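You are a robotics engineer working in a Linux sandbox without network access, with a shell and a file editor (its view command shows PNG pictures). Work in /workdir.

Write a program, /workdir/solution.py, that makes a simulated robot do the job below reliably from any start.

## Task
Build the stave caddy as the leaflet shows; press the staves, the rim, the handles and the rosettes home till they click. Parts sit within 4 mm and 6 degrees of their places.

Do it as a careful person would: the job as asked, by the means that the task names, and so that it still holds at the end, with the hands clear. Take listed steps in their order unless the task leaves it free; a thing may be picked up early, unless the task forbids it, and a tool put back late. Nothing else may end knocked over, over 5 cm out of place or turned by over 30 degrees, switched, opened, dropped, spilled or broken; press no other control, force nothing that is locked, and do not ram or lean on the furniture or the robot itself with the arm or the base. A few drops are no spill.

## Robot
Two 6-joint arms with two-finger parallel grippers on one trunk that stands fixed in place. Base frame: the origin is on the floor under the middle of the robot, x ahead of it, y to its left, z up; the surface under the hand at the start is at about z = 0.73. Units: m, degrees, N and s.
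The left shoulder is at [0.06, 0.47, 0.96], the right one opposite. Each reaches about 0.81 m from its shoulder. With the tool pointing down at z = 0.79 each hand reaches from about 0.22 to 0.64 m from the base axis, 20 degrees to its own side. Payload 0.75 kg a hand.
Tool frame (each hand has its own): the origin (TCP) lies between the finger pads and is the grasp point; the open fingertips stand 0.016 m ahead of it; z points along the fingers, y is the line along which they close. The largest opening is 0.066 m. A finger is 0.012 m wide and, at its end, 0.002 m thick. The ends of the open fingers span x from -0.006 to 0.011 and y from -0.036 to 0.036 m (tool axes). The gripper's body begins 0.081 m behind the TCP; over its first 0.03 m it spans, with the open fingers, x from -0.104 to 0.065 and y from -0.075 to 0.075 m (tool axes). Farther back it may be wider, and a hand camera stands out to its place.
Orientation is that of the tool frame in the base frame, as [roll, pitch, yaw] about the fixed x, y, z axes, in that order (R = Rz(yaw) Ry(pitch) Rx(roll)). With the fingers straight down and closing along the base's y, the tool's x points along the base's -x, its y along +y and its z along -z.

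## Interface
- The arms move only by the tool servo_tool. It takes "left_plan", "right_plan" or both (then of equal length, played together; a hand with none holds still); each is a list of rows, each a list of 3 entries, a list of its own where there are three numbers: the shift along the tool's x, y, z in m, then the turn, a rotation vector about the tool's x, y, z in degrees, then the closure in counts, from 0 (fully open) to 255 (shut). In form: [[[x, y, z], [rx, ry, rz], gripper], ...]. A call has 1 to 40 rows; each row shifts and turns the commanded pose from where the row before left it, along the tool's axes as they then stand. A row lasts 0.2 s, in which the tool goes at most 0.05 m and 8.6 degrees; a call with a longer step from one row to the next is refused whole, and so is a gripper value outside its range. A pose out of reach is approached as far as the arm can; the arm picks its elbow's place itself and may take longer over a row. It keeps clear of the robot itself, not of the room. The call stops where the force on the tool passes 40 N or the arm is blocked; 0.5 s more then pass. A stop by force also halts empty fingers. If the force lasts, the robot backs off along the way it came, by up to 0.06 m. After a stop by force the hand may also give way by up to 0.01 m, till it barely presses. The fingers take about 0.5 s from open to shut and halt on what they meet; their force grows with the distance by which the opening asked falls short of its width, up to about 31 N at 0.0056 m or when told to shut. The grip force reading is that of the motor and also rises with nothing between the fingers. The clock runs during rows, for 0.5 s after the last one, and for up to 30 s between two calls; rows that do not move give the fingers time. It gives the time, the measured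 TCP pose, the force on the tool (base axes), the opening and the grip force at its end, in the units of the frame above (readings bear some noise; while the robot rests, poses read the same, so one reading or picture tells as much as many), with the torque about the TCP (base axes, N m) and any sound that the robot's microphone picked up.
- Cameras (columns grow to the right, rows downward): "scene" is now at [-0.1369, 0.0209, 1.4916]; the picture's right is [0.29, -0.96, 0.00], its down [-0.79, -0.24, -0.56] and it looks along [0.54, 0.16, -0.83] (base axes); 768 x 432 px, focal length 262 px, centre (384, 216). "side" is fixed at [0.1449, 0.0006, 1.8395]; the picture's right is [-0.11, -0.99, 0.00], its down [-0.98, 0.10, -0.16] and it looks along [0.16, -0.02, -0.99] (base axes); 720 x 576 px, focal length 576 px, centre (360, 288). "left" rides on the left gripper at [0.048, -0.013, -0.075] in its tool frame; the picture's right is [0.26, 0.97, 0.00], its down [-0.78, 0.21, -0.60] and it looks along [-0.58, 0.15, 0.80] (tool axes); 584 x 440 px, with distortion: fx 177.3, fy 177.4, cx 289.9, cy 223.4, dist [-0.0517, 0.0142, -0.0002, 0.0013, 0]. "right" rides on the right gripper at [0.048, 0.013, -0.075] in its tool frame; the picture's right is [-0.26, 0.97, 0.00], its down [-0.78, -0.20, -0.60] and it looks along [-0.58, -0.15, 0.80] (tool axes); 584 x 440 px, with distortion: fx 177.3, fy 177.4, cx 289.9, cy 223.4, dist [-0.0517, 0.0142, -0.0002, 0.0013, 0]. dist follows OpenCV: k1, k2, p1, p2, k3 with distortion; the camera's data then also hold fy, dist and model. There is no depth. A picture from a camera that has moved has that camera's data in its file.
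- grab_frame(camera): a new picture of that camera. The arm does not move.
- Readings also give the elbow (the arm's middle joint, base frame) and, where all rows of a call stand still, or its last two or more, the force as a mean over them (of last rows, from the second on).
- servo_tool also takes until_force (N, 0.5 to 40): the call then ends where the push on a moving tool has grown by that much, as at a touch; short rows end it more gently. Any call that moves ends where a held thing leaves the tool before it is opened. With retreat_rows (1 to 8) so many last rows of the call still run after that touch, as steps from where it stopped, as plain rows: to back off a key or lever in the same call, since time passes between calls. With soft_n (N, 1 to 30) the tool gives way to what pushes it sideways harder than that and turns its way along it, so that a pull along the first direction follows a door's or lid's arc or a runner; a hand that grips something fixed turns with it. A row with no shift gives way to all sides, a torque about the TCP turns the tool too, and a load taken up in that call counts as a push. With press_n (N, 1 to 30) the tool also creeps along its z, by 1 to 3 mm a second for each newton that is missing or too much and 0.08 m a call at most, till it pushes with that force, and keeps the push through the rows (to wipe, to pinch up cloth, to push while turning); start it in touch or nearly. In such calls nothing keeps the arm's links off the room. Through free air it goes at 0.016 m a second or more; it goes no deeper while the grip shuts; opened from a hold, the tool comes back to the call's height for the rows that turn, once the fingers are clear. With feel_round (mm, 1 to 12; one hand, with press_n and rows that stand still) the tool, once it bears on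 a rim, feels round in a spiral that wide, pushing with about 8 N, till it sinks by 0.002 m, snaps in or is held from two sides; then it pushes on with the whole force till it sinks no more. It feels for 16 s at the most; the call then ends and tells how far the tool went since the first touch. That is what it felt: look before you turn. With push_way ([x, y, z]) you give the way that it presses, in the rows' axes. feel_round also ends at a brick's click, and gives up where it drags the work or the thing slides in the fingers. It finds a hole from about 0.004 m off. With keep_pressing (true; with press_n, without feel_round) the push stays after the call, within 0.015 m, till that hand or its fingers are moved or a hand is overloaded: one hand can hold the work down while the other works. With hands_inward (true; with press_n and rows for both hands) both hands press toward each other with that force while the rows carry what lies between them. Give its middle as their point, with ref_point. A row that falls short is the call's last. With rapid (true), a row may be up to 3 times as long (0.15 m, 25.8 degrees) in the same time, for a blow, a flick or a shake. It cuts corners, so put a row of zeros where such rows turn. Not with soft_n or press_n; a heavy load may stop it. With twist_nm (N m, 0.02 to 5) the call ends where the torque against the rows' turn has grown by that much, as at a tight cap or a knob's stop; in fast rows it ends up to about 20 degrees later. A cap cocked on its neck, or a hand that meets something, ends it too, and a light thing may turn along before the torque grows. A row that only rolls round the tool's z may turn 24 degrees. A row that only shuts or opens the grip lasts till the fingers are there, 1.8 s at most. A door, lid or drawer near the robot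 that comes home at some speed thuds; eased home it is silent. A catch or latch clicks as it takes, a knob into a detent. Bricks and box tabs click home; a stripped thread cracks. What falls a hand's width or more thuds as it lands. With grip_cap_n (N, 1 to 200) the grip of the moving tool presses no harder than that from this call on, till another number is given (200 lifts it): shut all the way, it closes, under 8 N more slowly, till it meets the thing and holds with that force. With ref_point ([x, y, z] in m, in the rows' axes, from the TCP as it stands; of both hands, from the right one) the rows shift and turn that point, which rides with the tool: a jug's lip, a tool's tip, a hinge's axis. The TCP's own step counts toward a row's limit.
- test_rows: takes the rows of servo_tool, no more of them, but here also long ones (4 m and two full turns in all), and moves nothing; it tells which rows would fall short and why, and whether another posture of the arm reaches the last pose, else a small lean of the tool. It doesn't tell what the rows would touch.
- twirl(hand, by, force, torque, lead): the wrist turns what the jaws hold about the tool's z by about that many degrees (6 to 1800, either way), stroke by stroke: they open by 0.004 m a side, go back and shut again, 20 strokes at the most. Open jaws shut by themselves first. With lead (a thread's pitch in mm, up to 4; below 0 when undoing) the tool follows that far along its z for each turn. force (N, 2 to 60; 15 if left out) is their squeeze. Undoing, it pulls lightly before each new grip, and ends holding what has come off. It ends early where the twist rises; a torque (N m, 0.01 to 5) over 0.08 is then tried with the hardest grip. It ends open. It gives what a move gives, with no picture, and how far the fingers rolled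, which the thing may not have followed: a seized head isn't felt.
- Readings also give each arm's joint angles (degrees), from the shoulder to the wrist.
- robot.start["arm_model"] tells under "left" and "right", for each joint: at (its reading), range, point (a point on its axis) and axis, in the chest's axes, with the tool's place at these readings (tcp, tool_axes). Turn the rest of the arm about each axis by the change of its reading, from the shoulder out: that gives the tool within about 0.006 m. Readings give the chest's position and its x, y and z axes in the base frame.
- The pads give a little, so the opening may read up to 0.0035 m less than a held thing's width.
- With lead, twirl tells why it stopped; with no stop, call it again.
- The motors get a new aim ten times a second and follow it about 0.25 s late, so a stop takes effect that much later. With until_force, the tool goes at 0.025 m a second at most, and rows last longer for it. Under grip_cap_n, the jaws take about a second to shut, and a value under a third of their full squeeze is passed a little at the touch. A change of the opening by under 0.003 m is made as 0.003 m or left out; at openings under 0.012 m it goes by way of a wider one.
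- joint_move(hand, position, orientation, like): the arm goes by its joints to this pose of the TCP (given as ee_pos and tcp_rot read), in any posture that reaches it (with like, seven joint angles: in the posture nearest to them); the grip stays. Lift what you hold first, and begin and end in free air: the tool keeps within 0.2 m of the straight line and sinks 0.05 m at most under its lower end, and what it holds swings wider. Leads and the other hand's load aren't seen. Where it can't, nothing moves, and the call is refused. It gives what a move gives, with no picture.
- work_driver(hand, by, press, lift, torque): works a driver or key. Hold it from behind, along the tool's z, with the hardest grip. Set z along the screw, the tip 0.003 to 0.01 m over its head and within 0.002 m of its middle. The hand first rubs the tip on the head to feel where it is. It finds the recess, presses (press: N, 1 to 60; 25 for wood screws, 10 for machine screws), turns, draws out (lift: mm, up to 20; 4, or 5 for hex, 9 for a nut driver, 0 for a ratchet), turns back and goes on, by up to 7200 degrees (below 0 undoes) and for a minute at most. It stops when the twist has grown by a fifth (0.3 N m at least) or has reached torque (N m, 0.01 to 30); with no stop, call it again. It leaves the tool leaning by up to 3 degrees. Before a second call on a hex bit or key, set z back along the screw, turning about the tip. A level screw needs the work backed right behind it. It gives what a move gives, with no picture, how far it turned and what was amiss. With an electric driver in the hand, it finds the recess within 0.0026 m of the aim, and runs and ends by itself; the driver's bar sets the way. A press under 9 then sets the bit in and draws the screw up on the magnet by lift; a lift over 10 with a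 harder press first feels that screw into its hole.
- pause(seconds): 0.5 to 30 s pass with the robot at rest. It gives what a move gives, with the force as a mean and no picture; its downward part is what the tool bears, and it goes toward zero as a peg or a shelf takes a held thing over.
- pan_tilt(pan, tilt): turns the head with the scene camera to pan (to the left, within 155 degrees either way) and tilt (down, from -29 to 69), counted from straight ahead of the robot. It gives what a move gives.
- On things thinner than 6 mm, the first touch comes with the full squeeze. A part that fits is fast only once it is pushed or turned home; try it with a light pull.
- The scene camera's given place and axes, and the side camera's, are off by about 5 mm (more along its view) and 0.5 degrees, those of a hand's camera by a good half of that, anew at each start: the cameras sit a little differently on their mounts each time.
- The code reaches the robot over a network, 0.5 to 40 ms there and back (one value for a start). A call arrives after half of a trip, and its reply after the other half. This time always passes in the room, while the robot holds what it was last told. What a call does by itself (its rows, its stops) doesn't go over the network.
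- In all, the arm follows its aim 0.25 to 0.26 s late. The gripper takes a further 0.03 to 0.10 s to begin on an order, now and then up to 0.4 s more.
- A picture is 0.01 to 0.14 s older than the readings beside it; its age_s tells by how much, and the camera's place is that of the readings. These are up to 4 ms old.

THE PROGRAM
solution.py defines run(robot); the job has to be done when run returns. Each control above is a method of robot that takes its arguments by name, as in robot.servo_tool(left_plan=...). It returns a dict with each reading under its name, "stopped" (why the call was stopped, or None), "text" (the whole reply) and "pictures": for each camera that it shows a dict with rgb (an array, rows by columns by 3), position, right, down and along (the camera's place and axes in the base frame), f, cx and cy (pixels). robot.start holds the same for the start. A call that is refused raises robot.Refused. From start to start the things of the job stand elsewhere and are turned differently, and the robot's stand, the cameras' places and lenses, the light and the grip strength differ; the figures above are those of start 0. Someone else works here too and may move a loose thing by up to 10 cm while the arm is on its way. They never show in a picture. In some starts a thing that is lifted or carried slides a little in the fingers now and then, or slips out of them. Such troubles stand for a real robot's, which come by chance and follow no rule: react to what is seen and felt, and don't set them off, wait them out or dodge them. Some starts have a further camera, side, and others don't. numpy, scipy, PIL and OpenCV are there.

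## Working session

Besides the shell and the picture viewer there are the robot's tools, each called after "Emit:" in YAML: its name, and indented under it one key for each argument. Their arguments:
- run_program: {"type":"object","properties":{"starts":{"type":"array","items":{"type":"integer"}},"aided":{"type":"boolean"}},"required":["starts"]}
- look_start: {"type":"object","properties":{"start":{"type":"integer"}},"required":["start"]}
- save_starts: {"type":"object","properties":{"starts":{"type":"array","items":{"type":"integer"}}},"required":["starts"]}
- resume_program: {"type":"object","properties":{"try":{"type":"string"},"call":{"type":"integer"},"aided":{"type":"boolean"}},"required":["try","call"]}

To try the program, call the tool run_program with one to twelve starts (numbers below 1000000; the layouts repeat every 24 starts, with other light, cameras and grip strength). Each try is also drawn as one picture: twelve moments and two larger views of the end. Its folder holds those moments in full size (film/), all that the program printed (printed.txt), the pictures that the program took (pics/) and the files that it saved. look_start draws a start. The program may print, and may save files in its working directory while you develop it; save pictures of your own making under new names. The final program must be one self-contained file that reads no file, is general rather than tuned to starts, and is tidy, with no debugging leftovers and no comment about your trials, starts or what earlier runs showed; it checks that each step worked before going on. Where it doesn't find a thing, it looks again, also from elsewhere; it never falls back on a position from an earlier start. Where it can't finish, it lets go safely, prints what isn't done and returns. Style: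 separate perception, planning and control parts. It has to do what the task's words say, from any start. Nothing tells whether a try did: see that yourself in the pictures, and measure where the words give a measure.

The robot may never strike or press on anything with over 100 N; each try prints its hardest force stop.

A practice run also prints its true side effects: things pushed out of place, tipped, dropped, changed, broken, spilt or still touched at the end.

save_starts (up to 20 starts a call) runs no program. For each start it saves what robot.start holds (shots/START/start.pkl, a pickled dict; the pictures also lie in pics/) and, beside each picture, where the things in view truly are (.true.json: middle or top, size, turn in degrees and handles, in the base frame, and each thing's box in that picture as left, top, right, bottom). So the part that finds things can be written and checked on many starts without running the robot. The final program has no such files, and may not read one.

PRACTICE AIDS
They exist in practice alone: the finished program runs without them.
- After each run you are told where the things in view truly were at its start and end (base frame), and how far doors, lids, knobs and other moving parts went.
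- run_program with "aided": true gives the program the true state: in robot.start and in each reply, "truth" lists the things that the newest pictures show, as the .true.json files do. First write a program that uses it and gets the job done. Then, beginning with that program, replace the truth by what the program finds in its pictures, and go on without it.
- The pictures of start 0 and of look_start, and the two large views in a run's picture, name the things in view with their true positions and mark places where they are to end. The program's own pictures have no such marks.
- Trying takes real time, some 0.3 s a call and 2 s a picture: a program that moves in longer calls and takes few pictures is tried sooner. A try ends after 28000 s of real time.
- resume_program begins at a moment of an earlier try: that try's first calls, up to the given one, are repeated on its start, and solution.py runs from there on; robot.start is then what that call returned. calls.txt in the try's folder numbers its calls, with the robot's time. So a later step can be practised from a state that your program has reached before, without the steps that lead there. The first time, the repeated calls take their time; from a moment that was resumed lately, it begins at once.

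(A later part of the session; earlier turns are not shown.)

```bash
cd /workdir/dev; cat src/80_steps.py
```

```text
# ======================================================================================
# The job: its steps
# ======================================================================================

TCP = np.zeros(3)
TRIES = 10
TRIAL_SHIFTS = [(-0.4, 0), (-0.4, 0), (-1.9, 0), (1.1, 0), (-0.4, 1.5), (-0.4, -1.5)]


class Job(Scout):
    @property
    def clicks(self):
        return self.left.clicks + self.right.clicks

    @property
    def clicked(self):
        """Whether a click has been heard since the present part was taken."""
        return self.clicks > self.earlier_clicks

    def persist(self, arm, take, put, sits):
        """Takes a part and puts it in its place, again and again until it sits there."""
        self.misses, self.earlier_clicks = 0, self.clicks
        for self.tries in range(TRIES):
            try:
                if not arm.holds:
                    take(arm)
                    self.earlier_clicks = self.clicks
                put(arm)
            except Trouble as trouble:
                note("TROUBLE", trouble)
                self.back_off(arm)
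            if not arm.holds and sits(arm):
                return
        raise Trouble("it does not come to sit right")

    def back_off(self, arm):
        """Takes the hand straight up, with empty fingers a little apart."""
        arm.relax()
        if not arm.holds:
            arm.grip(min(arm.width + 8 * MM, OPEN))
        arm.rise(max(self.crossing(arm) - arm.target[2, 3], 0), stride=0.02)

    def push_home(self, arm, tool, point, depth, opening):
        """Pushes the load into its holes, from a pose at their mouths, and lets go once it has sunk by depth.

        It is not pressed where the hand has landed wide; after each miss it is aimed a little differently.
        """
        mouth = apply(tool, point)
        ahead, aside = TRIAL_SHIFTS[self.misses % len(TRIAL_SHIFTS)]
        aim = shifted(tool, spin(2, bearing(mouth - arm.chain.shoulder)) @ (ahead, aside, 0) * MM)
        for _ in range(4):
            arm.settle(shifted(aim, 4.5 * MM * UP), point, within=MM, tries=3)
            before = arm.at(point) - apply(aim, point)
            arm.move(shifted(aim, -3 * MM * UP), stride=0.003, free=False)
            miss = arm.at(point) - apply(aim, point)
            note("land", before / MM, miss / MM)
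            if miss[2] < -0.7 * MM or np.linalg.norm(miss[:2]) < 1.4 * MM:
                break
            arm.move(shifted(aim, 8 * MM * UP), stride=0.004, free=False)
        for followed, deeper in ((1.5 * MM, 1.2 * depth), (0.8 * depth, 2.2 * depth)):
            if not self.clicked and arm.at(point)[2] < mouth[2] - followed:
                arm.move(shifted(aim, -deeper * UP), stride=0.003, free=False)
        if not self.clicked:
            arm.press(aim, point, 16, mouth[2] - 0.018, mouth[2] - depth)
        note("try", ahead, aside, before / MM, miss / MM, (arm.at(point) - mouth) / MM, arm.force)
        if not self.clicked and arm.at(point)[2] > mouth[2] - depth:
            self.misses += 1
            arm.move(shifted(aim, 0.012 * UP), stride=0.004, free=False)
            if not self.rimmed or self.spot_caddy(arm.past_load(arm.look())):
                raise Trouble("it has missed its hole")
            # The caddy has come along, so the pin is in its hole after all.
            note("STUCK")
            arm.move(shifted(aim, -2 * MM * UP), stride=0.003, free=False)
        arm.grip(opening)

    def tap_home(self, arm, point, place, blocks, give):
        """Sets the shut fingertips on a point, draws it over its place and presses; returns whether it bore them."""
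        tool, tip = tapping_pose(arm.chain, point, blocks)
        arm.travel(shifted(tool, 6 * MM * UP), max(tool[2, 3] + 0.02, arm.target[2, 3]), 0)
        arm.settle(shifted(tool, 4 * MM * UP), tip, within=MM)
        arm.move(shifted(tool, -3 * MM * UP), stride=0.003, free=False)
        arm.bear(tool, tip, 5)
        if not self.clicked:
            arm.press(shifted(tool, place - point), tip, 31, point[2] - give)
        bore = arm.at(tip)[2] > point[2] - give
        arm.rise(0.025)
        return bore

    # The base

    def centre_base(self):
        """Hauls the base to where both arms reach it well."""
        spot, far = work_spot(*sight_room([view for _, view in self.table_views], self.places["base"]), self.places["base"])
        note("spot", spot[:2, 3], far[:2, 3])
        arm = self.right
        for _ in range(8):
            self.seek_caddy(arm)
            base = self.places["base"]
            turn = wrap(yaw_of(spot) - yaw_of(base), 180)
            way, detour = (np.linalg.norm((end - base)[:2, 3]) for end in (spot, far))
            note("base", base[:2, 3], yaw_of(base))
            if way < 0.015 and abs(turn) < 18:
                break
            end, way = (far, detour) if abs(turn) > 20 + way / 0.0015 and way < detour else (spot, way)
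            end = flat_pose(*end[:3, 3], yaw_of(base) + np.sign(turn) * min(abs(turn), 10 + way / 0.0015))
            other = self.left if arm is self.right else self.right
            if plan_haul(other.chain, base, end)[0] > plan_haul(arm.chain, base, end)[0] + 0.1:
                self.park(arm)
                arm = other
                continue
            try:
                self.haul(arm, base, end)
            except Trouble as trouble:
                note("TROUBLE", trouble)
            arm.relax()
            arm.rise(0.04)
            arm.closure = 0
        self.park(self.left)

    def haul(self, arm, start, end):
        merit, grip, width = plan_haul(arm.chain, start, end)
        note("haul", arm.name, width, merit, tilt_of(grip))
        corner = lowest_corner(30)
        arm.travel(shifted(start @ grip, 6 * MM * UP), 0.85, width)
        arm.settle(shifted(start @ grip, 6 * MM * UP), corner, within=1.2 * MM)
        arm.move(shifted(start @ grip, -3 * MM * UP), stride=0.004, free=False)
        arm.bear(start @ grip, corner, 8)
        depth = arm.at(corner)[2]
        note("depth", (depth - BASE_TOP) / MM)
        if depth < BASE_TOP - 0.011:
            raise Trouble("the fingertips have missed the base")
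        distance, angle = gap(start, end)
        count = int(max(distance / 0.018, angle / 8)) + 1
        for share in np.r_[np.arange(1, count + 1) / count, 1]:
            arm.bear(blend(start, end, share) @ grip, corner, 8)
            self.places["base"] = levelled(arm.tool @ inverse(grip), BASE_TOP)
            if arm.at(corner)[2] > depth + 3.5 * MM:
                raise Trouble("the fingertips have come out of the holes")

    # The pad

    def lay_pad(self):
        self.seek_caddy(self.right)
        self.pad_drift = np.zeros(3)
        self.persist(self.right, self.take_pad, self.put_pad, self.pad_sits)

    def take_pad(self, arm):
        pad = self.seek_pad()
        blocks = self.tray_blocks() + [Block(self.places["rim"], BASE_HALF, self.places["rim"][2, 3])]
        easy, grip, pad, _ = best_transfer(arm.chain, pad_grips(), OPEN, (either_way(pad), blocks, 0.06),
                                           (either_way(self.places["base"]), [], 0.06))
        note("pad grip", pad[:3, 3] / MM, easy, 180 - tilt_of(grip), grip[:3, 3] / MM)
        if easy < 0:
            self.places["pad"] = roomier_place(arm.chain, pad, blocks)
            self.slide_pad(arm, pad, self.places["pad"], blocks)
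            raise Trouble("the pad had no room for the hand")
        arm.travel(shifted(pad @ grip, 0.045 * UP), SAFE_HEIGHT, OPEN)
        pads = find_pads(arm.look(), pad[:2, 3], 0.08, pad[2, 3])
        if not pads or gap(turned_like(pads[0], pad), pad)[0] > 0.015:
            raise Trouble("the pad is no longer where it was")
        pad = turned_like(pads[0], pad)
        arm.move(shifted(pad @ grip, 0.018 * UP))
        arm.settle(shifted(pad @ grip, 0.018 * UP))
        arm.move(pad @ grip, stride=0.008)
        held = inverse(pad) @ arm.tool
        arm.grip(0.052)
        note("pad width", arm.width, (held - grip)[:3, 3] / MM)
        if not arm.holds:
            raise Trouble("the pad is not in the fingers")
        arm.load, arm.load_bodies = inverse(shifted(grip, (held - grip)[:3, 3] * [1, 0, 1])), [PAD_BODY]
        arm.taken_at = pad @ grip
        arm.rise(0.02)

    def slide_pad(self, arm, pad, end, blocks):
        """Sets both fingertips on the pad and slides it to another pose."""
        grip, width, lean = plan_slide(arm.chain, pad, end, blocks)
        note("slide", (end - pad)[:3, 3] / MM, wrap(yaw_of(end) - yaw_of(pad)), lean, width, yaw_of(pad @ grip), clearance(pad @ grip, width, blocks))
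        arm.travel(shifted(pad @ grip, 0.11 * UP), self.floor, width)
        arm.move(shifted(pad @ grip, 8 * MM * UP), stride=0.02)
        arm.move(shifted(pad @ grip, -2 * MM * UP), stride=0.003, free=False)
        for share in np.linspace(0, 1, 6):
            arm.bear(blend(pad, end, share) @ grip, lowest_corner(lean), 6)
        self.back_off(arm)

    def put_pad(self, arm):
        self.seek_caddy(arm)
        base = shifted(self.places["base"], -self.pad_drift)
        tool = easiest(arm.chain, [place @ inverse(arm.load) for place in either_way(base)], arm.width)
        arm.travel(shifted(tool, 5 * MM * UP), BASE_TOP + 0.06)
        arm.settle(shifted(tool, 5 * MM * UP))
        arm.move(shifted(tool, -0.5 * MM * UP), stride=0.003, free=False)
        arm.grip(OPEN)
        arm.rise(0.03)

    def pad_sits(self, arm):
        """Whether the pad lies in the middle of the base; a small miss is allowed for in the next try."""
        pad, base = self.sight_laid_pad(arm), self.places["base"]
        if pad is None:
            return False
        self.places["pad"] = pad
        distance, angle = gap(pad, base)
        if distance < 5 * MM:
            self.pad_drift += 0.6 * (pad - base)[:3, 3]
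        return max(distance / MM, angle) < 2 + 0.25 * self.tries

    def mind_pad(self, arm):
        """Slides the pad back to the middle of the base if it has been jogged."""
        for _ in range(4):
            pad, base = self.sight_laid_pad(arm), self.places["base"]
            if pad is None:
                continue
            distance, angle = gap(pad, base)
            if distance < 3 * MM and angle < 4.5:
                return
            end = pose(blend(pad, base, 1.4)[:3, 3], blend(pad, base, 2 * (angle > 4))[:3, :3])
            with contextlib.suppress(Trouble):
                self.slide_pad(arm, pad, end, self.stave_blocks())
        if pad is None:
            raise Trouble("the pad is no longer on the base")

    # The staves

    def set_staves(self):
        arm = self.right
        while not self.standing.all():
            holes = apply(self.places["base"], STAVE_HOLES)
            self.hole = np.where(self.standing, 0, np.linalg.norm(holes - arm.chain.shoulder, axis=1)).argmax()
            self.persist(arm, self.take_stave, self.put_stave, self.stave_sits)
            self.mind_pad(arm)
            checkpoint(self, "stave")

    def stave_top(self):
        return apply(self.places["base"], STAVE_HOLES[self.hole] + (STAVE_TOP - BASE_TOP) * UP)

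    def take_stave(self, arm):
        if not self.racked.any():
            raise Trouble("no stave is left")
        slot = np.flatnonzero(self.racked)[0]
        foot = apply(self.places["rack"], RACK_PLACES[slot])
        blocks = self.tray_blocks(without=slot)
        easy, (pick, _) = stave_grip(arm.chain, [(foot + STAVE_LENGTH * UP, 0.026, blocks, 0.11),
                                                 (self.stave_top(), 0.02, self.stave_blocks(), 0.11)])
        note("stave", slot, "hole", self.hole, easy, 180 - tilt_of(pick))
        arm.travel(shifted(pick, 0.035 * UP), self.floor, 0.04)
        rack, backing, each = fit_rack(arm.look(), self.places["rack"], self.racked)
        seen = apply(rack, RACK_PLACES[slot])
        note("racked", (seen - foot) / MM, backing, each[slot])
        if backing < 0.35:
            self.seek_rack()
            raise Trouble("the stave rack is no longer where it was")
        self.places["rack"], self.racked[slot] = rack, False
        self.close_on(arm, pose(seen), shifted(pick, -foot), 0.026, 0.012, [STAVE_BODY])
        arm.rise(0.025)

    def put_stave(self, arm):
        rotation = holding_pose(arm.chain, self.stave_top(), arm.load, self.stave_blocks())[:3, :3]

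        def upright(foot):
            return grip_at(foot, turn_onto(rotation @ arm.load[:3, 2], UP) @ rotation, arm.load[:3, 3])

        arm.travel(upright(apply(self.places["base"], (0, 0, 0.1))), self.crossing(arm))
        view = arm.look()
        self.confirm_caddy(arm, arm.past_load(view))
        arm.travel(upright(apply(self.places["base"], (0, 0, 0.028))), arm.target[2, 3])
        close = arm.look()
        stave, backing = sight_held_stave([view, close], arm.tool, arm.tool @ arm.load)
        note("held", apply(inverse(arm.tool), stave[:3, 3]) / MM - arm.load[:3, 3] / MM, tilt_of(stave), backing)
        if backing < 0.35:
            raise Trouble("the stave is not to be seen in the fingers")
        arm.load = inverse(arm.tool) @ stave
        self.confirm_caddy(arm, arm.past_load(close))
        hole, foot = apply(self.places["base"], STAVE_HOLES[self.hole]), arm.load[:3, 3]
        arm.move(upright(hole + 0.028 * UP))
        arm.move(upright(hole + 0.004 * UP))
        self.push_home(arm, upright(hole), foot, 5.5 * MM, 0.02)
        arm.rise(0.035)

    def stave_sits(self, arm):
        """Whether a stave stands in the hole; one that has not clicked yet is pressed home."""
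        firm = 0
        for _ in range(TRIES):
            if self.clicked or firm == 2:
                self.standing[self.hole] = True
                return True
            arm.closure = 0
            view = self.seek_caddy(arm)
            if self.marks[self.hole] > 0.85:
                return False
            _, top, backing = sight_loose_stave(view, self.stave_top() - (STAVE_LENGTH - MM) * UP)
            note("in hole?", (top - self.stave_top()) / MM, backing, self.marks[self.hole])
            firm += self.tap_home(arm, top, self.stave_top(), self.stave_blocks(), 6 * MM)
            note("tapped", self.clicked, firm)
        raise Trouble("a stave cannot be pressed home")

    # The bands

    def slip_on_bands(self):
        self.park(self.right)
        while self.layers < len(BANDS):
            self.colour = BANDS[self.layers]
            self.persist(self.left, self.take_band, self.put_band, self.band_sits)
            self.layers += 1
            checkpoint(self, "band")
        self.park(self.left)

    def band_places(self, depth):
        """The poses of a band whose underside is so far below the staves' tops."""
        return either_way(levelled(self.places["base"], STAVE_TOP - depth))

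    def take_band(self, arm):
        """A grip would squash a band. So the fingers leave its wall some play, and roll until it hangs in them."""
        band = self.seek_band(self.colour)
        easy, grip, band, _ = best_transfer(arm.chain, band_grips(), 0.022, (either_way(band), self.band_blocks(), 0.1),
                                            (self.band_places(0.012), self.stave_blocks(), 0.05))
        note("band grip", band[:3, 3] / MM, tilt_of(band), easy, 180 - tilt_of(grip), grip[:3, 3] / MM)
        arm.travel(shifted(band @ grip, 0.07 * UP), SAFE_HEIGHT, 0.04)
        seen, backing = fit_band([arm.look().shrunk(2)], band)
        note("band again", (seen - band)[:3, 3] / MM, backing)
        if backing < 0.4:
            raise Trouble("the band is no longer where it was")
        self.reach_for(arm, shifted(seen, 4 * MM * UP), grip, 0.022, 0.018)
        arm.move(seen @ grip, stride=0.003, free=False)
        arm.taken_at, miss = seen @ grip, apply(inverse(seen @ grip), arm.at(TCP))
        note("band reached", miss / MM)
        grip = grip @ pose(miss * [1, 0, 1])
        arm.grip(BAND_WALL + MM)
        note("band play", arm.width)
        if arm.holds or arm.width < BAND_WALL:
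            arm.grip(0.022)
            raise Trouble("the fingers have pinched the band")
        droop = np.degrees(np.arctan((arm.width - BAND_WALL) / (16 * MM)))
        arm.move(seen @ about_wall(droop + 5) @ grip, stride=0.003, free=False)
        arm.hooking, arm.load, arm.load_bodies = arm.closure, inverse(about_wall(droop) @ grip), BAND_BODY
        self.lift_clear(arm)

    def reach_for(self, arm, part, grip, width, depth):
        """Comes down on a part by this depth, with the fingers so far apart; returns the grip that it has got to."""
        tool = arm.taken_at = part @ grip
        arm.closure = closure_for(width)
        arm.move(shifted(tool, depth * UP), stride=0.02)
        arm.settle(shifted(tool, depth * UP), within=1.2 * MM, tries=3)
        arm.move(tool, stride=0.008)
        note("reached", apply(inverse(tool), arm.at(TCP)) / MM)
        return grip @ pose(apply(inverse(tool), arm.at(TCP)) * [1, 0, 1])

    def close_on(self, arm, part, grip, width, depth, bodies):
        arm.load, arm.load_bodies = inverse(self.reach_for(arm, part, grip, width, depth)), bodies
        arm.grip(0)
        note("closed", arm.width)
        if not arm.holds:
            raise Trouble("it is not in the fingers")

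    def set_down(self, arm, tool):
        """Lets go of the load at this pose of the tool."""
        above = shifted(tool, (max(PLATFORM_EDGE + 0.1 - tool[0, 3], 0), 0, 0.04))
        arm.travel(above, self.crossing(arm))
        arm.move(shifted(tool, 0.02 * UP), shifted(tool, MM * UP), stride=0.008, free=False)
        arm.grip(min(arm.width + 0.016, OPEN))
        arm.rise(0.04)

    def put_back(self, arm):
        self.set_down(arm, arm.taken_at)

    def lift_clear(self, arm):
        """Lifts the load off the tray and, where the robot's platform stands out over it, draws it forward."""
        arm.rise(0.03)
        nearest = apply(arm.tool @ arm.load, np.vstack(arm.load_bodies))[:, 0].min()
        if nearest < PLATFORM_EDGE + 0.015:
            arm.move(shifted(arm.target, (PLATFORM_EDGE + 0.02 - nearest, 0, 0)), stride=0.015)

    def hover(self, arm, places, blocks=()):
        """Holds the load at the easiest of these poses and takes a picture."""
        tool = easiest(arm.chain, [place @ inverse(arm.load) for place in places], arm.width, blocks, 0.02)
        arm.travel(tool, max(tool[2, 3], self.crossing(arm)))
        return arm.look()

    def confirm_caddy(self, arm, view):
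        if not self.spot_caddy(view):
            self.seek_caddy(arm)
            raise Trouble("the base is no longer where it was")

    def put_band(self, arm):
        """Hooks the band's far corner over the staves, draws it back until the near one clears them, and lowers it."""
        views, tools, taken = [], [], arm.load
        near = np.sign(inverse(taken)[:3, 3]) * [1, 1, 0]

        def sight(view):
            views.append(view)
            tools.append(arm.tool)
            arm.load, contrast = sight_held_band(views, tools, taken)
            if contrast < 0.45:
                arm.grip(0)
                if arm.holds:
                    self.put_back(arm)
                raise Trouble("the band is not to be seen in the fingers")
            self.confirm_caddy(arm, arm.past_load(view))

        def held_at(drawn, up, tilt):
            band = turned_like(self.band_places(0)[0], arm.tool @ arm.load)
            turn = from_rotvec(tilt * np.cross(near, UP) * [1, 0.6, 0])
            return band @ pose((drawn * near + up * UP) * MM, turn) @ inverse(arm.load)

        sight(self.hover(arm, self.band_places(-0.035)))
        arm.move(held_at(-3, 18, 8))
        sight(arm.look())
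        arm.settle(held_at(-3, 13, 8), arm.load[:3, 3], within=0.8 * MM)
        checkpoint(self, "low")
        for stage in [held_at(-3, 0, 8)], [held_at(1.5, -1, 8)], [held_at(1, -6, 4), held_at(0, -13, 1)]:
            arm.move(*stage, stride=0.003, free=False)
            note("stage", apply(inverse(held_at(0, 0, 0) @ arm.load), apply(arm.tool, arm.load[:3, 3])) / MM * (near + UP))
            checkpoint(self, "low")
        arm.grip(0.03)
        arm.rise(0.05)

    def band_sits(self, arm):
        """Whether the band lies level round the staves and covers the one before it."""
        arm.closure = 0
        for _ in range(2):
            view, base = self.past_staves(self.seek_caddy(arm)), self.places["base"]
            shares = [colour_shares(view, levelled(base, BASE_TOP + layer * BAND_HEIGHT), BANDS[layer]).min()
                      for layer in range(self.layers + 1)]
            note("band on", shares)
            if shares[-1] > 0.45 and max(shares[-2:-1], default=0) < 0.7:
                return True
        return False
```

```bash
cd /workdir/dev; cat src/60_plan.py src/05_kit.py src/10_robot.py
```

```text
# ======================================================================================
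# Planning
# ======================================================================================

SAFE_HEIGHT, TOP_HEIGHT = 0.875, 0.91
FINGERTIP = 16.6 * MM
# Cross-sections of a finger: z, the span of x, and the span of y from its inner face (mm).
FINGER_SECTIONS = np.array([(16.6, -6, 6, 0, 2), (5, -7, 10, 0, 7), (-10, -12, 14, 2, 14), (-26, -18, 18, 4, 22),
                            (-45, -25, 27, 6, 30), (-65, -30, 27, 6, 42)])
# The gripper's rail, its camera and what stands out behind: spans of x, y and z (mm).
BODY_BOXES = [((-30, 30), (-75, 75), (-111, -81)), ((0, 68), (-36, 36), (-120, -72)),
              ((-104, 0), (-36, 36), (-120, -81)), ((-45, 45), (-45, 45), (-220, -120))]


@functools.lru_cache(None)
def hand_points(width):
    """Points on the surface of a hand with this opening, in the tool frame."""
    points = []
    for z in np.r_[np.linspace(16.6, -14, 9), -20, -26, -35, -45, -55, -65]:
        x0, x1, y0, y1 = (np.interp(-z, -FINGER_SECTIONS[:, 0], column) for column in FINGER_SECTIONS.T[1:])
        ring = [(x0, y0), (x0, (y0 + y1) / 2), (0.5 * x0, y1), (0, y1), (0.5 * x1, y1), (x1, (y0 + y1) / 2), (x1, y0), (0, y0)]
        points += [(x, side * (y + width / MM / 2), z) for x, y in ring for side in (-1, 1)]
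    for box in BODY_BOXES:
        points += itertools.product(*(np.linspace(low, high, int((high - low) / 16) + 2) for low, high in box))
    return np.array(points) * MM


class Block:
    """Something to keep clear of: an upright prism with rounded corners, hollow if it has a wall."""

    def __init__(self, place, half, top, radius=0.0, wall=None):
        self.inward, self.half, self.top, self.radius, self.wall = inverse(place), half, top, radius, wall

    def distance(self, points):
        local = apply(self.inward, points)
        aside = box_distance(local[..., 0], local[..., 1], *self.half, self.radius)
        if self.wall:
            aside = np.abs(aside + self.wall / 2) - self.wall / 2
        above = points[..., 2] - self.top
        return np.hypot(np.maximum(aside, 0), np.maximum(above, 0)) + np.minimum(np.maximum(aside, above), 0)


def post(point, radius, top):
    return Block(pose(point), (radius, radius), top, radius)


PLATFORM_EDGE = 0.183
PLATFORM = Block(pose(), (PLATFORM_EDGE, 0.7), 0.845)


def clearance(tool, width, blocks):
    points = apply(tool, hand_points(width))
    return min(block.distance(points).min() for block in [PLATFORM, *blocks])


def ease(chain, tool, width, blocks=(), lift=0.0):
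    """How well a pose suits the arm, also when lifted: up to 1 with reach and room to spare, below 0 without."""
    reach = min(chain.margin(tool), chain.margin(shifted(tool, lift * UP)), 10) / 10
    if reach < -1:
        return reach - 10
    room = min(clearance(tool, width, blocks) / (6 * MM), 1)
    return 0.8 * min(reach, room) + 0.1 * (reach + room)


def best_transfer(chain, grips, width, starts, ends):
    """The easiest way to take a part from one place to another.

    grips are tool poses in the part's frame, each with a price. starts and ends each hold the part's
    poses that are as good as one another, the blocks there and the lift needed.
    Returns the ease, the grip and the part's poses at the start and at the end.
    """
    plans = []
    for grip, price in grips:
        chosen = [max(((ease(chain, place @ grip, width, blocks, lift) - 0.05 * twist(chain, place @ grip), place)
                       for place in places), key=lambda choice: choice[0]) for places, blocks, lift in (starts, ends)]
        eases = [choice[0] for choice in chosen]
        plans.append((0.8 * min(eases) + 0.1 * sum(eases) - price, grip, chosen[0][1], chosen[1][1]))
    return max(plans, key=lambda plan: plan[0])


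def twist(chain, tool):
    """How far the wrist is rolled, in quarter turns."""
    return np.abs(chain.solve(tool)[[3, 5]]).sum() / 90


def either_way(place):
    return [place, place @ flat_pose(0, 0, 0, 180)]


def any_way(place):
    return [place @ flat_pose(0, 0, 0, yaw) for yaw in range(0, 360, 10)]


def grip_at(place, rotation, point):
    """The tool pose with this rotation that has a point of the tool at a place."""
    return pose(place - rotation @ point, rotation)


def lowest_corner(lean):
    """The fingertips' lowest point in a hand that leans."""
    return np.array([6 * MM * np.clip(lean / 3, -1, 1), 0, FINGERTIP])


def viewpoint(chain, target, distance, turn=0.0, lean=0.0, side=0.0, floor=SAFE_HEIGHT):
    """A tool pose from which the camera has the target in its clear view; None if there is none."""
    out = bearing(target - chain.shoulder)
    for back, extra in itertools.product((0, 0.03, 0.06, 0.1), sorted(range(-32, 60, 4), key=lambda e: abs(e - 1))):
        rotation = from_rotvec(side * heading(out)) @ hand_down(out + turn, lean + extra, out)
        eye = target - (distance + back) * rotation @ unit([-0.1, 0, 1])
        tool = pose(eye - rotation @ chain.mount()[:3, 3], rotation)
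        if tool[2, 3] > floor and eye[0] > 0.2 and chain.margin(tool) > 3:
            return tool
    return None


def work_spot(points, room, base):
    """Where both arms reach the base best, and a spot farther out for turning it on the way."""
    labels, _ = ndimage.label(room > 0.04)
    own = labels == labels.ravel()[np.linalg.norm((points - base[:3, 3])[..., :2], axis=-1).argmin()]

    def nearest(ideal, wanted):
        cost = np.linalg.norm(points[..., :2] - ideal, axis=-1) + 3 * np.maximum(wanted - room, 0) + ~own
        return flat_pose(*points.reshape(-1, 3)[cost.argmin(), :2], BASE_TOP, -10)

    spot = nearest((0.31, -0.02), 0.072)
    return spot, nearest(spot[:2, 3] + (0.09, 0), 0.088)


def plan_haul(chain, start, end):
    """Merit, grip and opening for hauling the base by two fingertips set into two of its holes."""
    plans = []
    for (a, b), lean in itertools.product(itertools.permutations(STAVE_HOLES, 2), (41, 36, 31)):
        width = round(np.linalg.norm(b - a) - 2 * MM, 4)
        if 0.03 < width < 0.06:
            grip = grip_at((a + b) / 2, hand_down(bearing(b - a) - 90, lean), lowest_corner(lean))
            tools = [blend(start, end, share) @ grip for share in (0, 0.5, 1)]
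            worst = min(ease(chain, tool, width, lift=0.03) for tool in tools)
            price = (41 - lean) / 40 + 0.3 * (width < 0.05) + 0.1 * max(twist(chain, tool) for tool in tools)
            plans.append((min(worst, 0.6) - price, grip, width))
    return max(plans, key=lambda plan: plan[0])


def pad_grips(shifts=(0, -12, 12, -24, 24), leans=range(-30, 31, 6)):
    """Grips across the pad's width, with the fingertips just above its underside."""
    return [(grip_at(np.array([x, 0, 3]) * MM, hand_down(0, lean), lowest_corner(lean)), abs(lean) / 150 + abs(x) / 100)
            for x in shifts for lean in leans]


def roomier_place(chain, pad, blocks):
    """A pose near by to which the pad can be slid, and at which it can be gripped."""
    def merit(change):
        end = moved(pad, change)
        swept = np.vstack([apply(blend(pad, end, share), PAD_CORE[0]) for share in (0.5, 1)])
        room = min(block.distance(swept).min() for block in blocks)
        easy = max(ease(chain, place @ grip, OPEN, blocks, 0.06) for place in either_way(end) for grip, _ in pad_grips([0], (-18, 0, 18)))
        return min(easy, 0.9) + min(room / 0.01 - 1, 0) - np.hypot(*change[:2]) / 200 - abs(change[2]) / 150

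    return moved(pad, max(itertools.product((0, 25, 50, 75), range(-60, 61, 30), range(-60, 61, 30)), key=merit))


def plan_slide(chain, start, end, blocks):
    """Grip, opening and lean for sliding the pad from one pose to another with both fingertips on its top."""
    def merit(plan):
        grip, width, _ = plan
        return 20 * width + sum(min(ease(chain, place @ grip, width, blocks, 0.03), 0.7) - 0.15 * twist(chain, place @ grip)
                                for place in (start, end))

    return max(((grip_at(PAD_THICKNESS * UP, hand_down(yaw, lean), lowest_corner(lean)), width, lean)
                for yaw in range(0, 360, 15) for lean in range(-40, 21, 10) for width in (0.02, 0.032, 0.044)), key=merit)


def band_grips():
    """Grips of a band's long wall that come between two staves and have its nearer end under the camera."""
    return [(grip_at(np.array([x, 48, -1]) * MM, hand_down(yaw, lean), lowest_corner(lean) * [0.5, 0, 1]), abs(lean) / 100)
            for x, yaw in ((-18, 0), (18, 180)) for lean in range(-32, 41, 8)]


def rim_grips():
    """Grips across a bar of the rim, rather a long one, with the fingertips just above its underside."""
    return [(grip_at(np.array([x, y, -9]) * MM, hand_down(yaw + back, lean), lowest_corner(lean)), abs(lean) / 100 + price)
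            for x, y, yaw, price in ((0, 40.5, 0, 0), (56, 0, 90, 0.5)) for back in (0, 180) for lean in range(-32, 41, 8)]


def handle_grips():
    """Grips of a handle's faces, with the fingertips just above its underside."""
    return [(grip_at(4 * MM * UP, hand_down(0, lean), lowest_corner(lean)), abs(lean) / 100) for lean in range(-24, 33, 8)]


def rosette_grips():
    """Grips across a rosette's petals."""
    return [(grip_at((ROSETTE_PIN + 3 * MM) * UP, hand_down(0, lean), lowest_corner(lean) * [0.5, 0, 1]), abs(lean) / 100)
            for lean in range(-24, 33, 8)]


def tipped_grips():
    """Grips from above across the petals of a rosette that has tipped over."""
    return [(grip_at(16 * MM * UP, spin(1, -ROSETTE_TIPPED) @ hand_down(yaw, lean), (0, 0, FINGERTIP - 6 * MM)), abs(lean) / 100)
            for yaw in (0, 180) for lean in range(-16, 33, 8)]


def level_ways(place):
    """The turns of a round part about its axis at which the fingers close on it horizontally."""
    return [way for way in any_way(place) if abs(way[2, 1]) < 0.1]


def handy_places(chain, part, spots, grips, width, blocks):
    """The best few of the poses at which a part can be laid down on these spots, for taking it by one of these grips."""
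    places = [pose(spot, spin(2, yaw) @ part[:3, :3]) for spot in spots for yaw in range(0, 360, 45)]
    return sorted(places, key=lambda place: -max(ease(chain, way @ grip, width, blocks, 0.06) - price
                                                 for way in level_ways(place) for grip, price in grips))[:8]


def stave_grip(chain, stations):
    """Tool poses, with one lean, for holding a stave by its top; stations hold top, opening, blocks and lift."""
    plans = []
    for lean in range(10, 46, 5):
        chosen = []
        for top, width, blocks, lift in stations:
            tools = [(pose(top - 5 * MM * UP, hand_down(bearing(top - chain.shoulder) + turn, lean)), abs(turn) / 150)
                     for turn in range(-36, 37, 9)]
            chosen.append(max(((ease(chain, tool, width, blocks, lift) - price, tool) for tool, price in tools),
                              key=lambda choice: choice[0]))
        plans.append((min(choice[0] for choice in chosen) - abs(lean - 15) / 100, [choice[1] for choice in chosen]))
    return max(plans, key=lambda plan: plan[0])


def easiest(chain, tools, width, blocks=(), lift=0.06):
    """Of some tool poses, the one that suits the arm best."""
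    return max(tools, key=lambda tool: ease(chain, tool, width, blocks, lift) - 0.15 * twist(chain, tool))


def holding_pose(chain, top, load, blocks):
    """The tool pose for holding a stave upright with its top at a place."""
    tools = [flat_pose(*top - STAVE_LENGTH * UP, yaw) @ inverse(load) for yaw in range(0, 360, 9)]
    return easiest(chain, tools, 0.02, blocks, 0.11)


def tapping_pose(chain, point, blocks):
    """The tool pose for pressing on a point with the shut fingertips, and the point of the tool that presses."""
    out = bearing(point - chain.shoulder)
    plans = []
    for turn, lean in itertools.product(range(-60, 61, 15), range(0, 41, 8)):
        tip = lowest_corner(lean) * [0.6, 0, 1]
        tool = grip_at(point, hand_down(out + turn, lean), tip)
        easy = ease(chain, shifted(tool, 6 * MM * UP), 0.0, blocks, 0.03)
        plans.append((easy - 0.15 * twist(chain, tool) - lean / 150, tool, tip))
    return max(plans, key=lambda plan: plan[0])[1:]


# ======================================================================================
# The kit, as the leaflet shows it
# ======================================================================================

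def rectangle(x, y, z=0.0):
    return np.array([(x, y, z), (-x, y, z), (-x, -y, z), (x, -y, z)], float) * MM


def cuboid(x, y, low, high, middle=(0, 0)):
    return np.vstack([rectangle(x, y, low), rectangle(x, y, high)]) + np.array([*middle, 0]) * MM


def frame(x, y, inner_x, inner_y, height):
    """The corners of a frame's four bars."""
    return [bar for side in (-1, 1) for bar in (cuboid(x, (y - inner_y) / 2, 0, height, (0, side * (y + inner_y) / 2)),
                                                cuboid((x - inner_x) / 2, y, 0, height, (side * (x + inner_x) / 2, 0)))]


TABLE, TRAY = 0.730, 0.738
BASE_HALF, BASE_TOP = (68 * MM, 52 * MM), 0.748
STAVE_HOLES = np.vstack([rectangle(36, 38), rectangle(54, 18), rectangle(0, 38)[::2]])
HOLE_RADIUS, HOLE_DEPTH = 4.65 * MM, 12 * MM
PAD_HALF, PAD_THICKNESS, PAD_ROUNDING = (46 * MM, 29 * MM), 14 * MM, 2.5 * MM
PAD_BODY = cuboid(46, 29, 0, 13)
STAVE_LENGTH, STAVE_RADIUS, STAVE_END_RADIUS, STAVE_TAPER = 96 * MM, 4.5 * MM, 3 * MM, 3 * MM
STAVE_TOP = BASE_TOP - HOLE_DEPTH + STAVE_LENGTH
STAVE_BODY, STAVE_CORE = cuboid(7, 7, -2, 96), cuboid(4.7, 4.7, 12, 96)
BANDS = ["black", "cream", "pink", "brown"]
BAND_HALF, BAND_CORNER, BAND_WALL, BAND_HEIGHT = (64 * MM, 48 * MM), 12 * MM, 7 * MM, 18 * MM
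BAND_BODY = frame(68, 52, 60, 44, 18)
HANDLE_HOLES = rectangle(54, 34)
ROSETTE_HOLES = rectangle(18, 38)[1::2]
RIM_HOLES = np.vstack([STAVE_HOLES, HANDLE_HOLES, ROSETTE_HOLES])
RIM_THICKNESS, RIM_WINDOW = 12 * MM, (44.5 * MM, 29.5 * MM)
RIM_BODY = [bar - RIM_THICKNESS * UP for bar in frame(68, 52, 44, 29, 12)]
CADDY_BODY = cuboid(72, 56, -18, 100)
HANDLE_CORNERS = np.array([(39.8, 0, 3.3), (30.8, 0, 39), (-30.8, 0, 39), (-39.8, 0, 3.3)]) * MM
HANDLE_RADIUS, HANDLE_PEG, HANDLE_TOP = 4.2 * MM, 9 * MM, 43 * MM
HANDLE_BODY = np.vstack([rectangle(46, 6, -2), rectangle(36, 6, 45)])
HANDLE_SEATS = [flat_pose(x * MM, 0, 0, 90) for x in (54, -54)]
# A rosette's heights are counted from the end of its pin.
ROSETTE_RADIUS, ROSETTE_PIN, ROSETTE_FACE = 15 * MM, 10 * MM, 18 * MM
HEART_RADIUS, HEART_TOP = 7.1 * MM, 22 * MM
PETAL_RADIUS, PETAL_MIDDLE = 4.6 * MM, np.array([11, 0, 18.8]) * MM
ROSETTE_BODY = cuboid(16, 16, 10, 23)
# Its petals, heart and collar as flattened balls: middle height, radius and half thickness.
ROSETTE_BALLS = np.array([(16, 14.5, 4), (19, 7, 3.2), (12.5, 7, 3)]) * MM
# How far it leans when it has tipped over onto its pin and its petals.
ROSETTE_TIPPED = 52

# The right tray's fixed racks, in the frame of the stave rack.
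RACK_PLACES = np.array([(x, y, 0) for x in (-22.5, 22.5) for y in (100, 50, 0, -50, -100)]) * MM
HANDLE_RACK, ROSETTE_RACK = flat_pose(-0.103, 0.082, 0, 0), flat_pose(-0.114, -0.0675, 0, 0)
HANDLE_SLOTS = [HANDLE_RACK @ flat_pose(0, y * MM, 12 * MM, 0) for y in (28, -28)]
RACK_HEIGHT, RACK_HOLE_RADIUS, TRAY_MIDDLE = 14 * MM, 5.1 * MM, (-0.116, 0, 0)

# ======================================================================================
# Kinematics
# ======================================================================================

UPPER_ARM, FOREARM, HAND = np.array([0.06, 0.0, 0.3]), 0.3, 0.1995
FLANGE = np.array([[0.0, 0.0, 1.0], [0.0, 1.0, 0.0], [-1.0, 0.0, 0.0]])
JOINT_LOW = np.array([-150.0, -60.0, 30.0, -80.0, 8.0, -168.0])
JOINT_HIGH = np.array([150.0, 67.0, 160.0, 80.0, 120.0, 168.0])


class Chain:
    """One arm's links, with the offsets of its joints and the mount of its camera."""

    def __init__(self, name):
        self.side = 1.0 if name == "right" else -1.0
        self.shoulder = np.array([0.06, -0.47 * self.side, 0.96])
        place = np.array([0.0483, 0.0128 * self.side, -0.0742])
        along = unit([-0.5768, -0.1528 * self.side, 0.8025])
        right = unit(np.cross(UP, along)) * -1.0
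        self.nominal_mount = pose(place, np.column_stack([right, np.cross(along, right), along]))
        self.offsets = np.zeros(6)
        self.mount_error = np.zeros(6)

    def mount(self, error=None):
        """The camera's pose in the tool frame."""
        error = self.mount_error if error is None else error
        nominal = self.nominal_mount
        return pose(nominal[:3, 3] + error[:3] * MM, nominal[:3, :3] @ from_rotvec(error[3:]))

    def links(self, q):
        """Tool pose, and a point and the direction of each joint's axis."""
        s = self.side
        waist = spin(2, s * q[0])
        elbow = self.shoulder + waist @ spin(1, q[1]) @ UPPER_ARM
        fore = waist @ spin(1, q[1] + q[2] - 90)
        wrist = elbow + FOREARM * fore[:, 0]
        rolled = fore @ spin(0, s * q[3])
        hand = rolled @ spin(1, q[4]) @ spin(0, s * q[5])
        points = np.array([self.shoulder, self.shoulder, elbow, elbow, wrist, wrist])
        axes = np.array([s * UP, waist[:, 1], waist[:, 1], s * fore[:, 0], rolled[:, 1], s * hand[:, 0]])
        return pose(wrist + HAND * hand[:, 0], hand @ FLANGE), points, axes

    def forward(self, q):
        return self.links(q)[0]

    def levers(self, q, point):
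        """Speed of a point that rides with the tool, per radian of each joint (6 x 3)."""
        _, points, axes = self.links(q)
        return np.cross(axes, point - points)

    def solve(self, tool):
        """Joint angles for a tool pose, elbow up; a pose beyond the reach is drawn in towards the shoulder."""
        s = self.side
        w = tool[:3, 3] - HAND * tool[:3, 2] - self.shoulder
        upper = np.linalg.norm(UPPER_ARM)
        crank = np.degrees(np.arctan2(UPPER_ARM[0], UPPER_ARM[2]))
        span = np.clip(np.linalg.norm(w), 0.05, upper + FOREARM - 3 * MM)
        lift = np.degrees(np.arccos((upper ** 2 + span ** 2 - FOREARM ** 2) / (2 * upper * span)))
        bend = np.degrees(np.arccos((span ** 2 - upper ** 2 - FOREARM ** 2) / (2 * upper * FOREARM)))
        q1 = np.degrees(np.arctan2(np.hypot(w[0], w[1]), w[2])) - lift - crank
        q2 = bend + crank
        m = (spin(2, bearing(w)) @ spin(1, q1 + q2 - 90)).T @ tool[:3, :3] @ FLANGE.T
        wrist = np.degrees([s * np.arctan2(m[1, 0], -m[2, 0]), np.arccos(np.clip(m[0, 0], -1, 1)),
                            s * np.arctan2(m[0, 1], m[0, 2])])
        return np.array([s * bearing(w), q1, q2, *wrist])

    def true_pose(self, q):
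        """Where the tool truly is when the motors read q."""
        return self.forward(q + self.offsets)

    def joints_for(self, tool):
        """What the motors read when the tool truly is at this pose."""
        return self.solve(tool) - self.offsets

    def margin(self, tool):
        """Degrees between a pose and the nearest end of a joint's useful range."""
        q = self.joints_for(tool)
        return min((q - JOINT_LOW).min(), (JOINT_HIGH - q).min())
```

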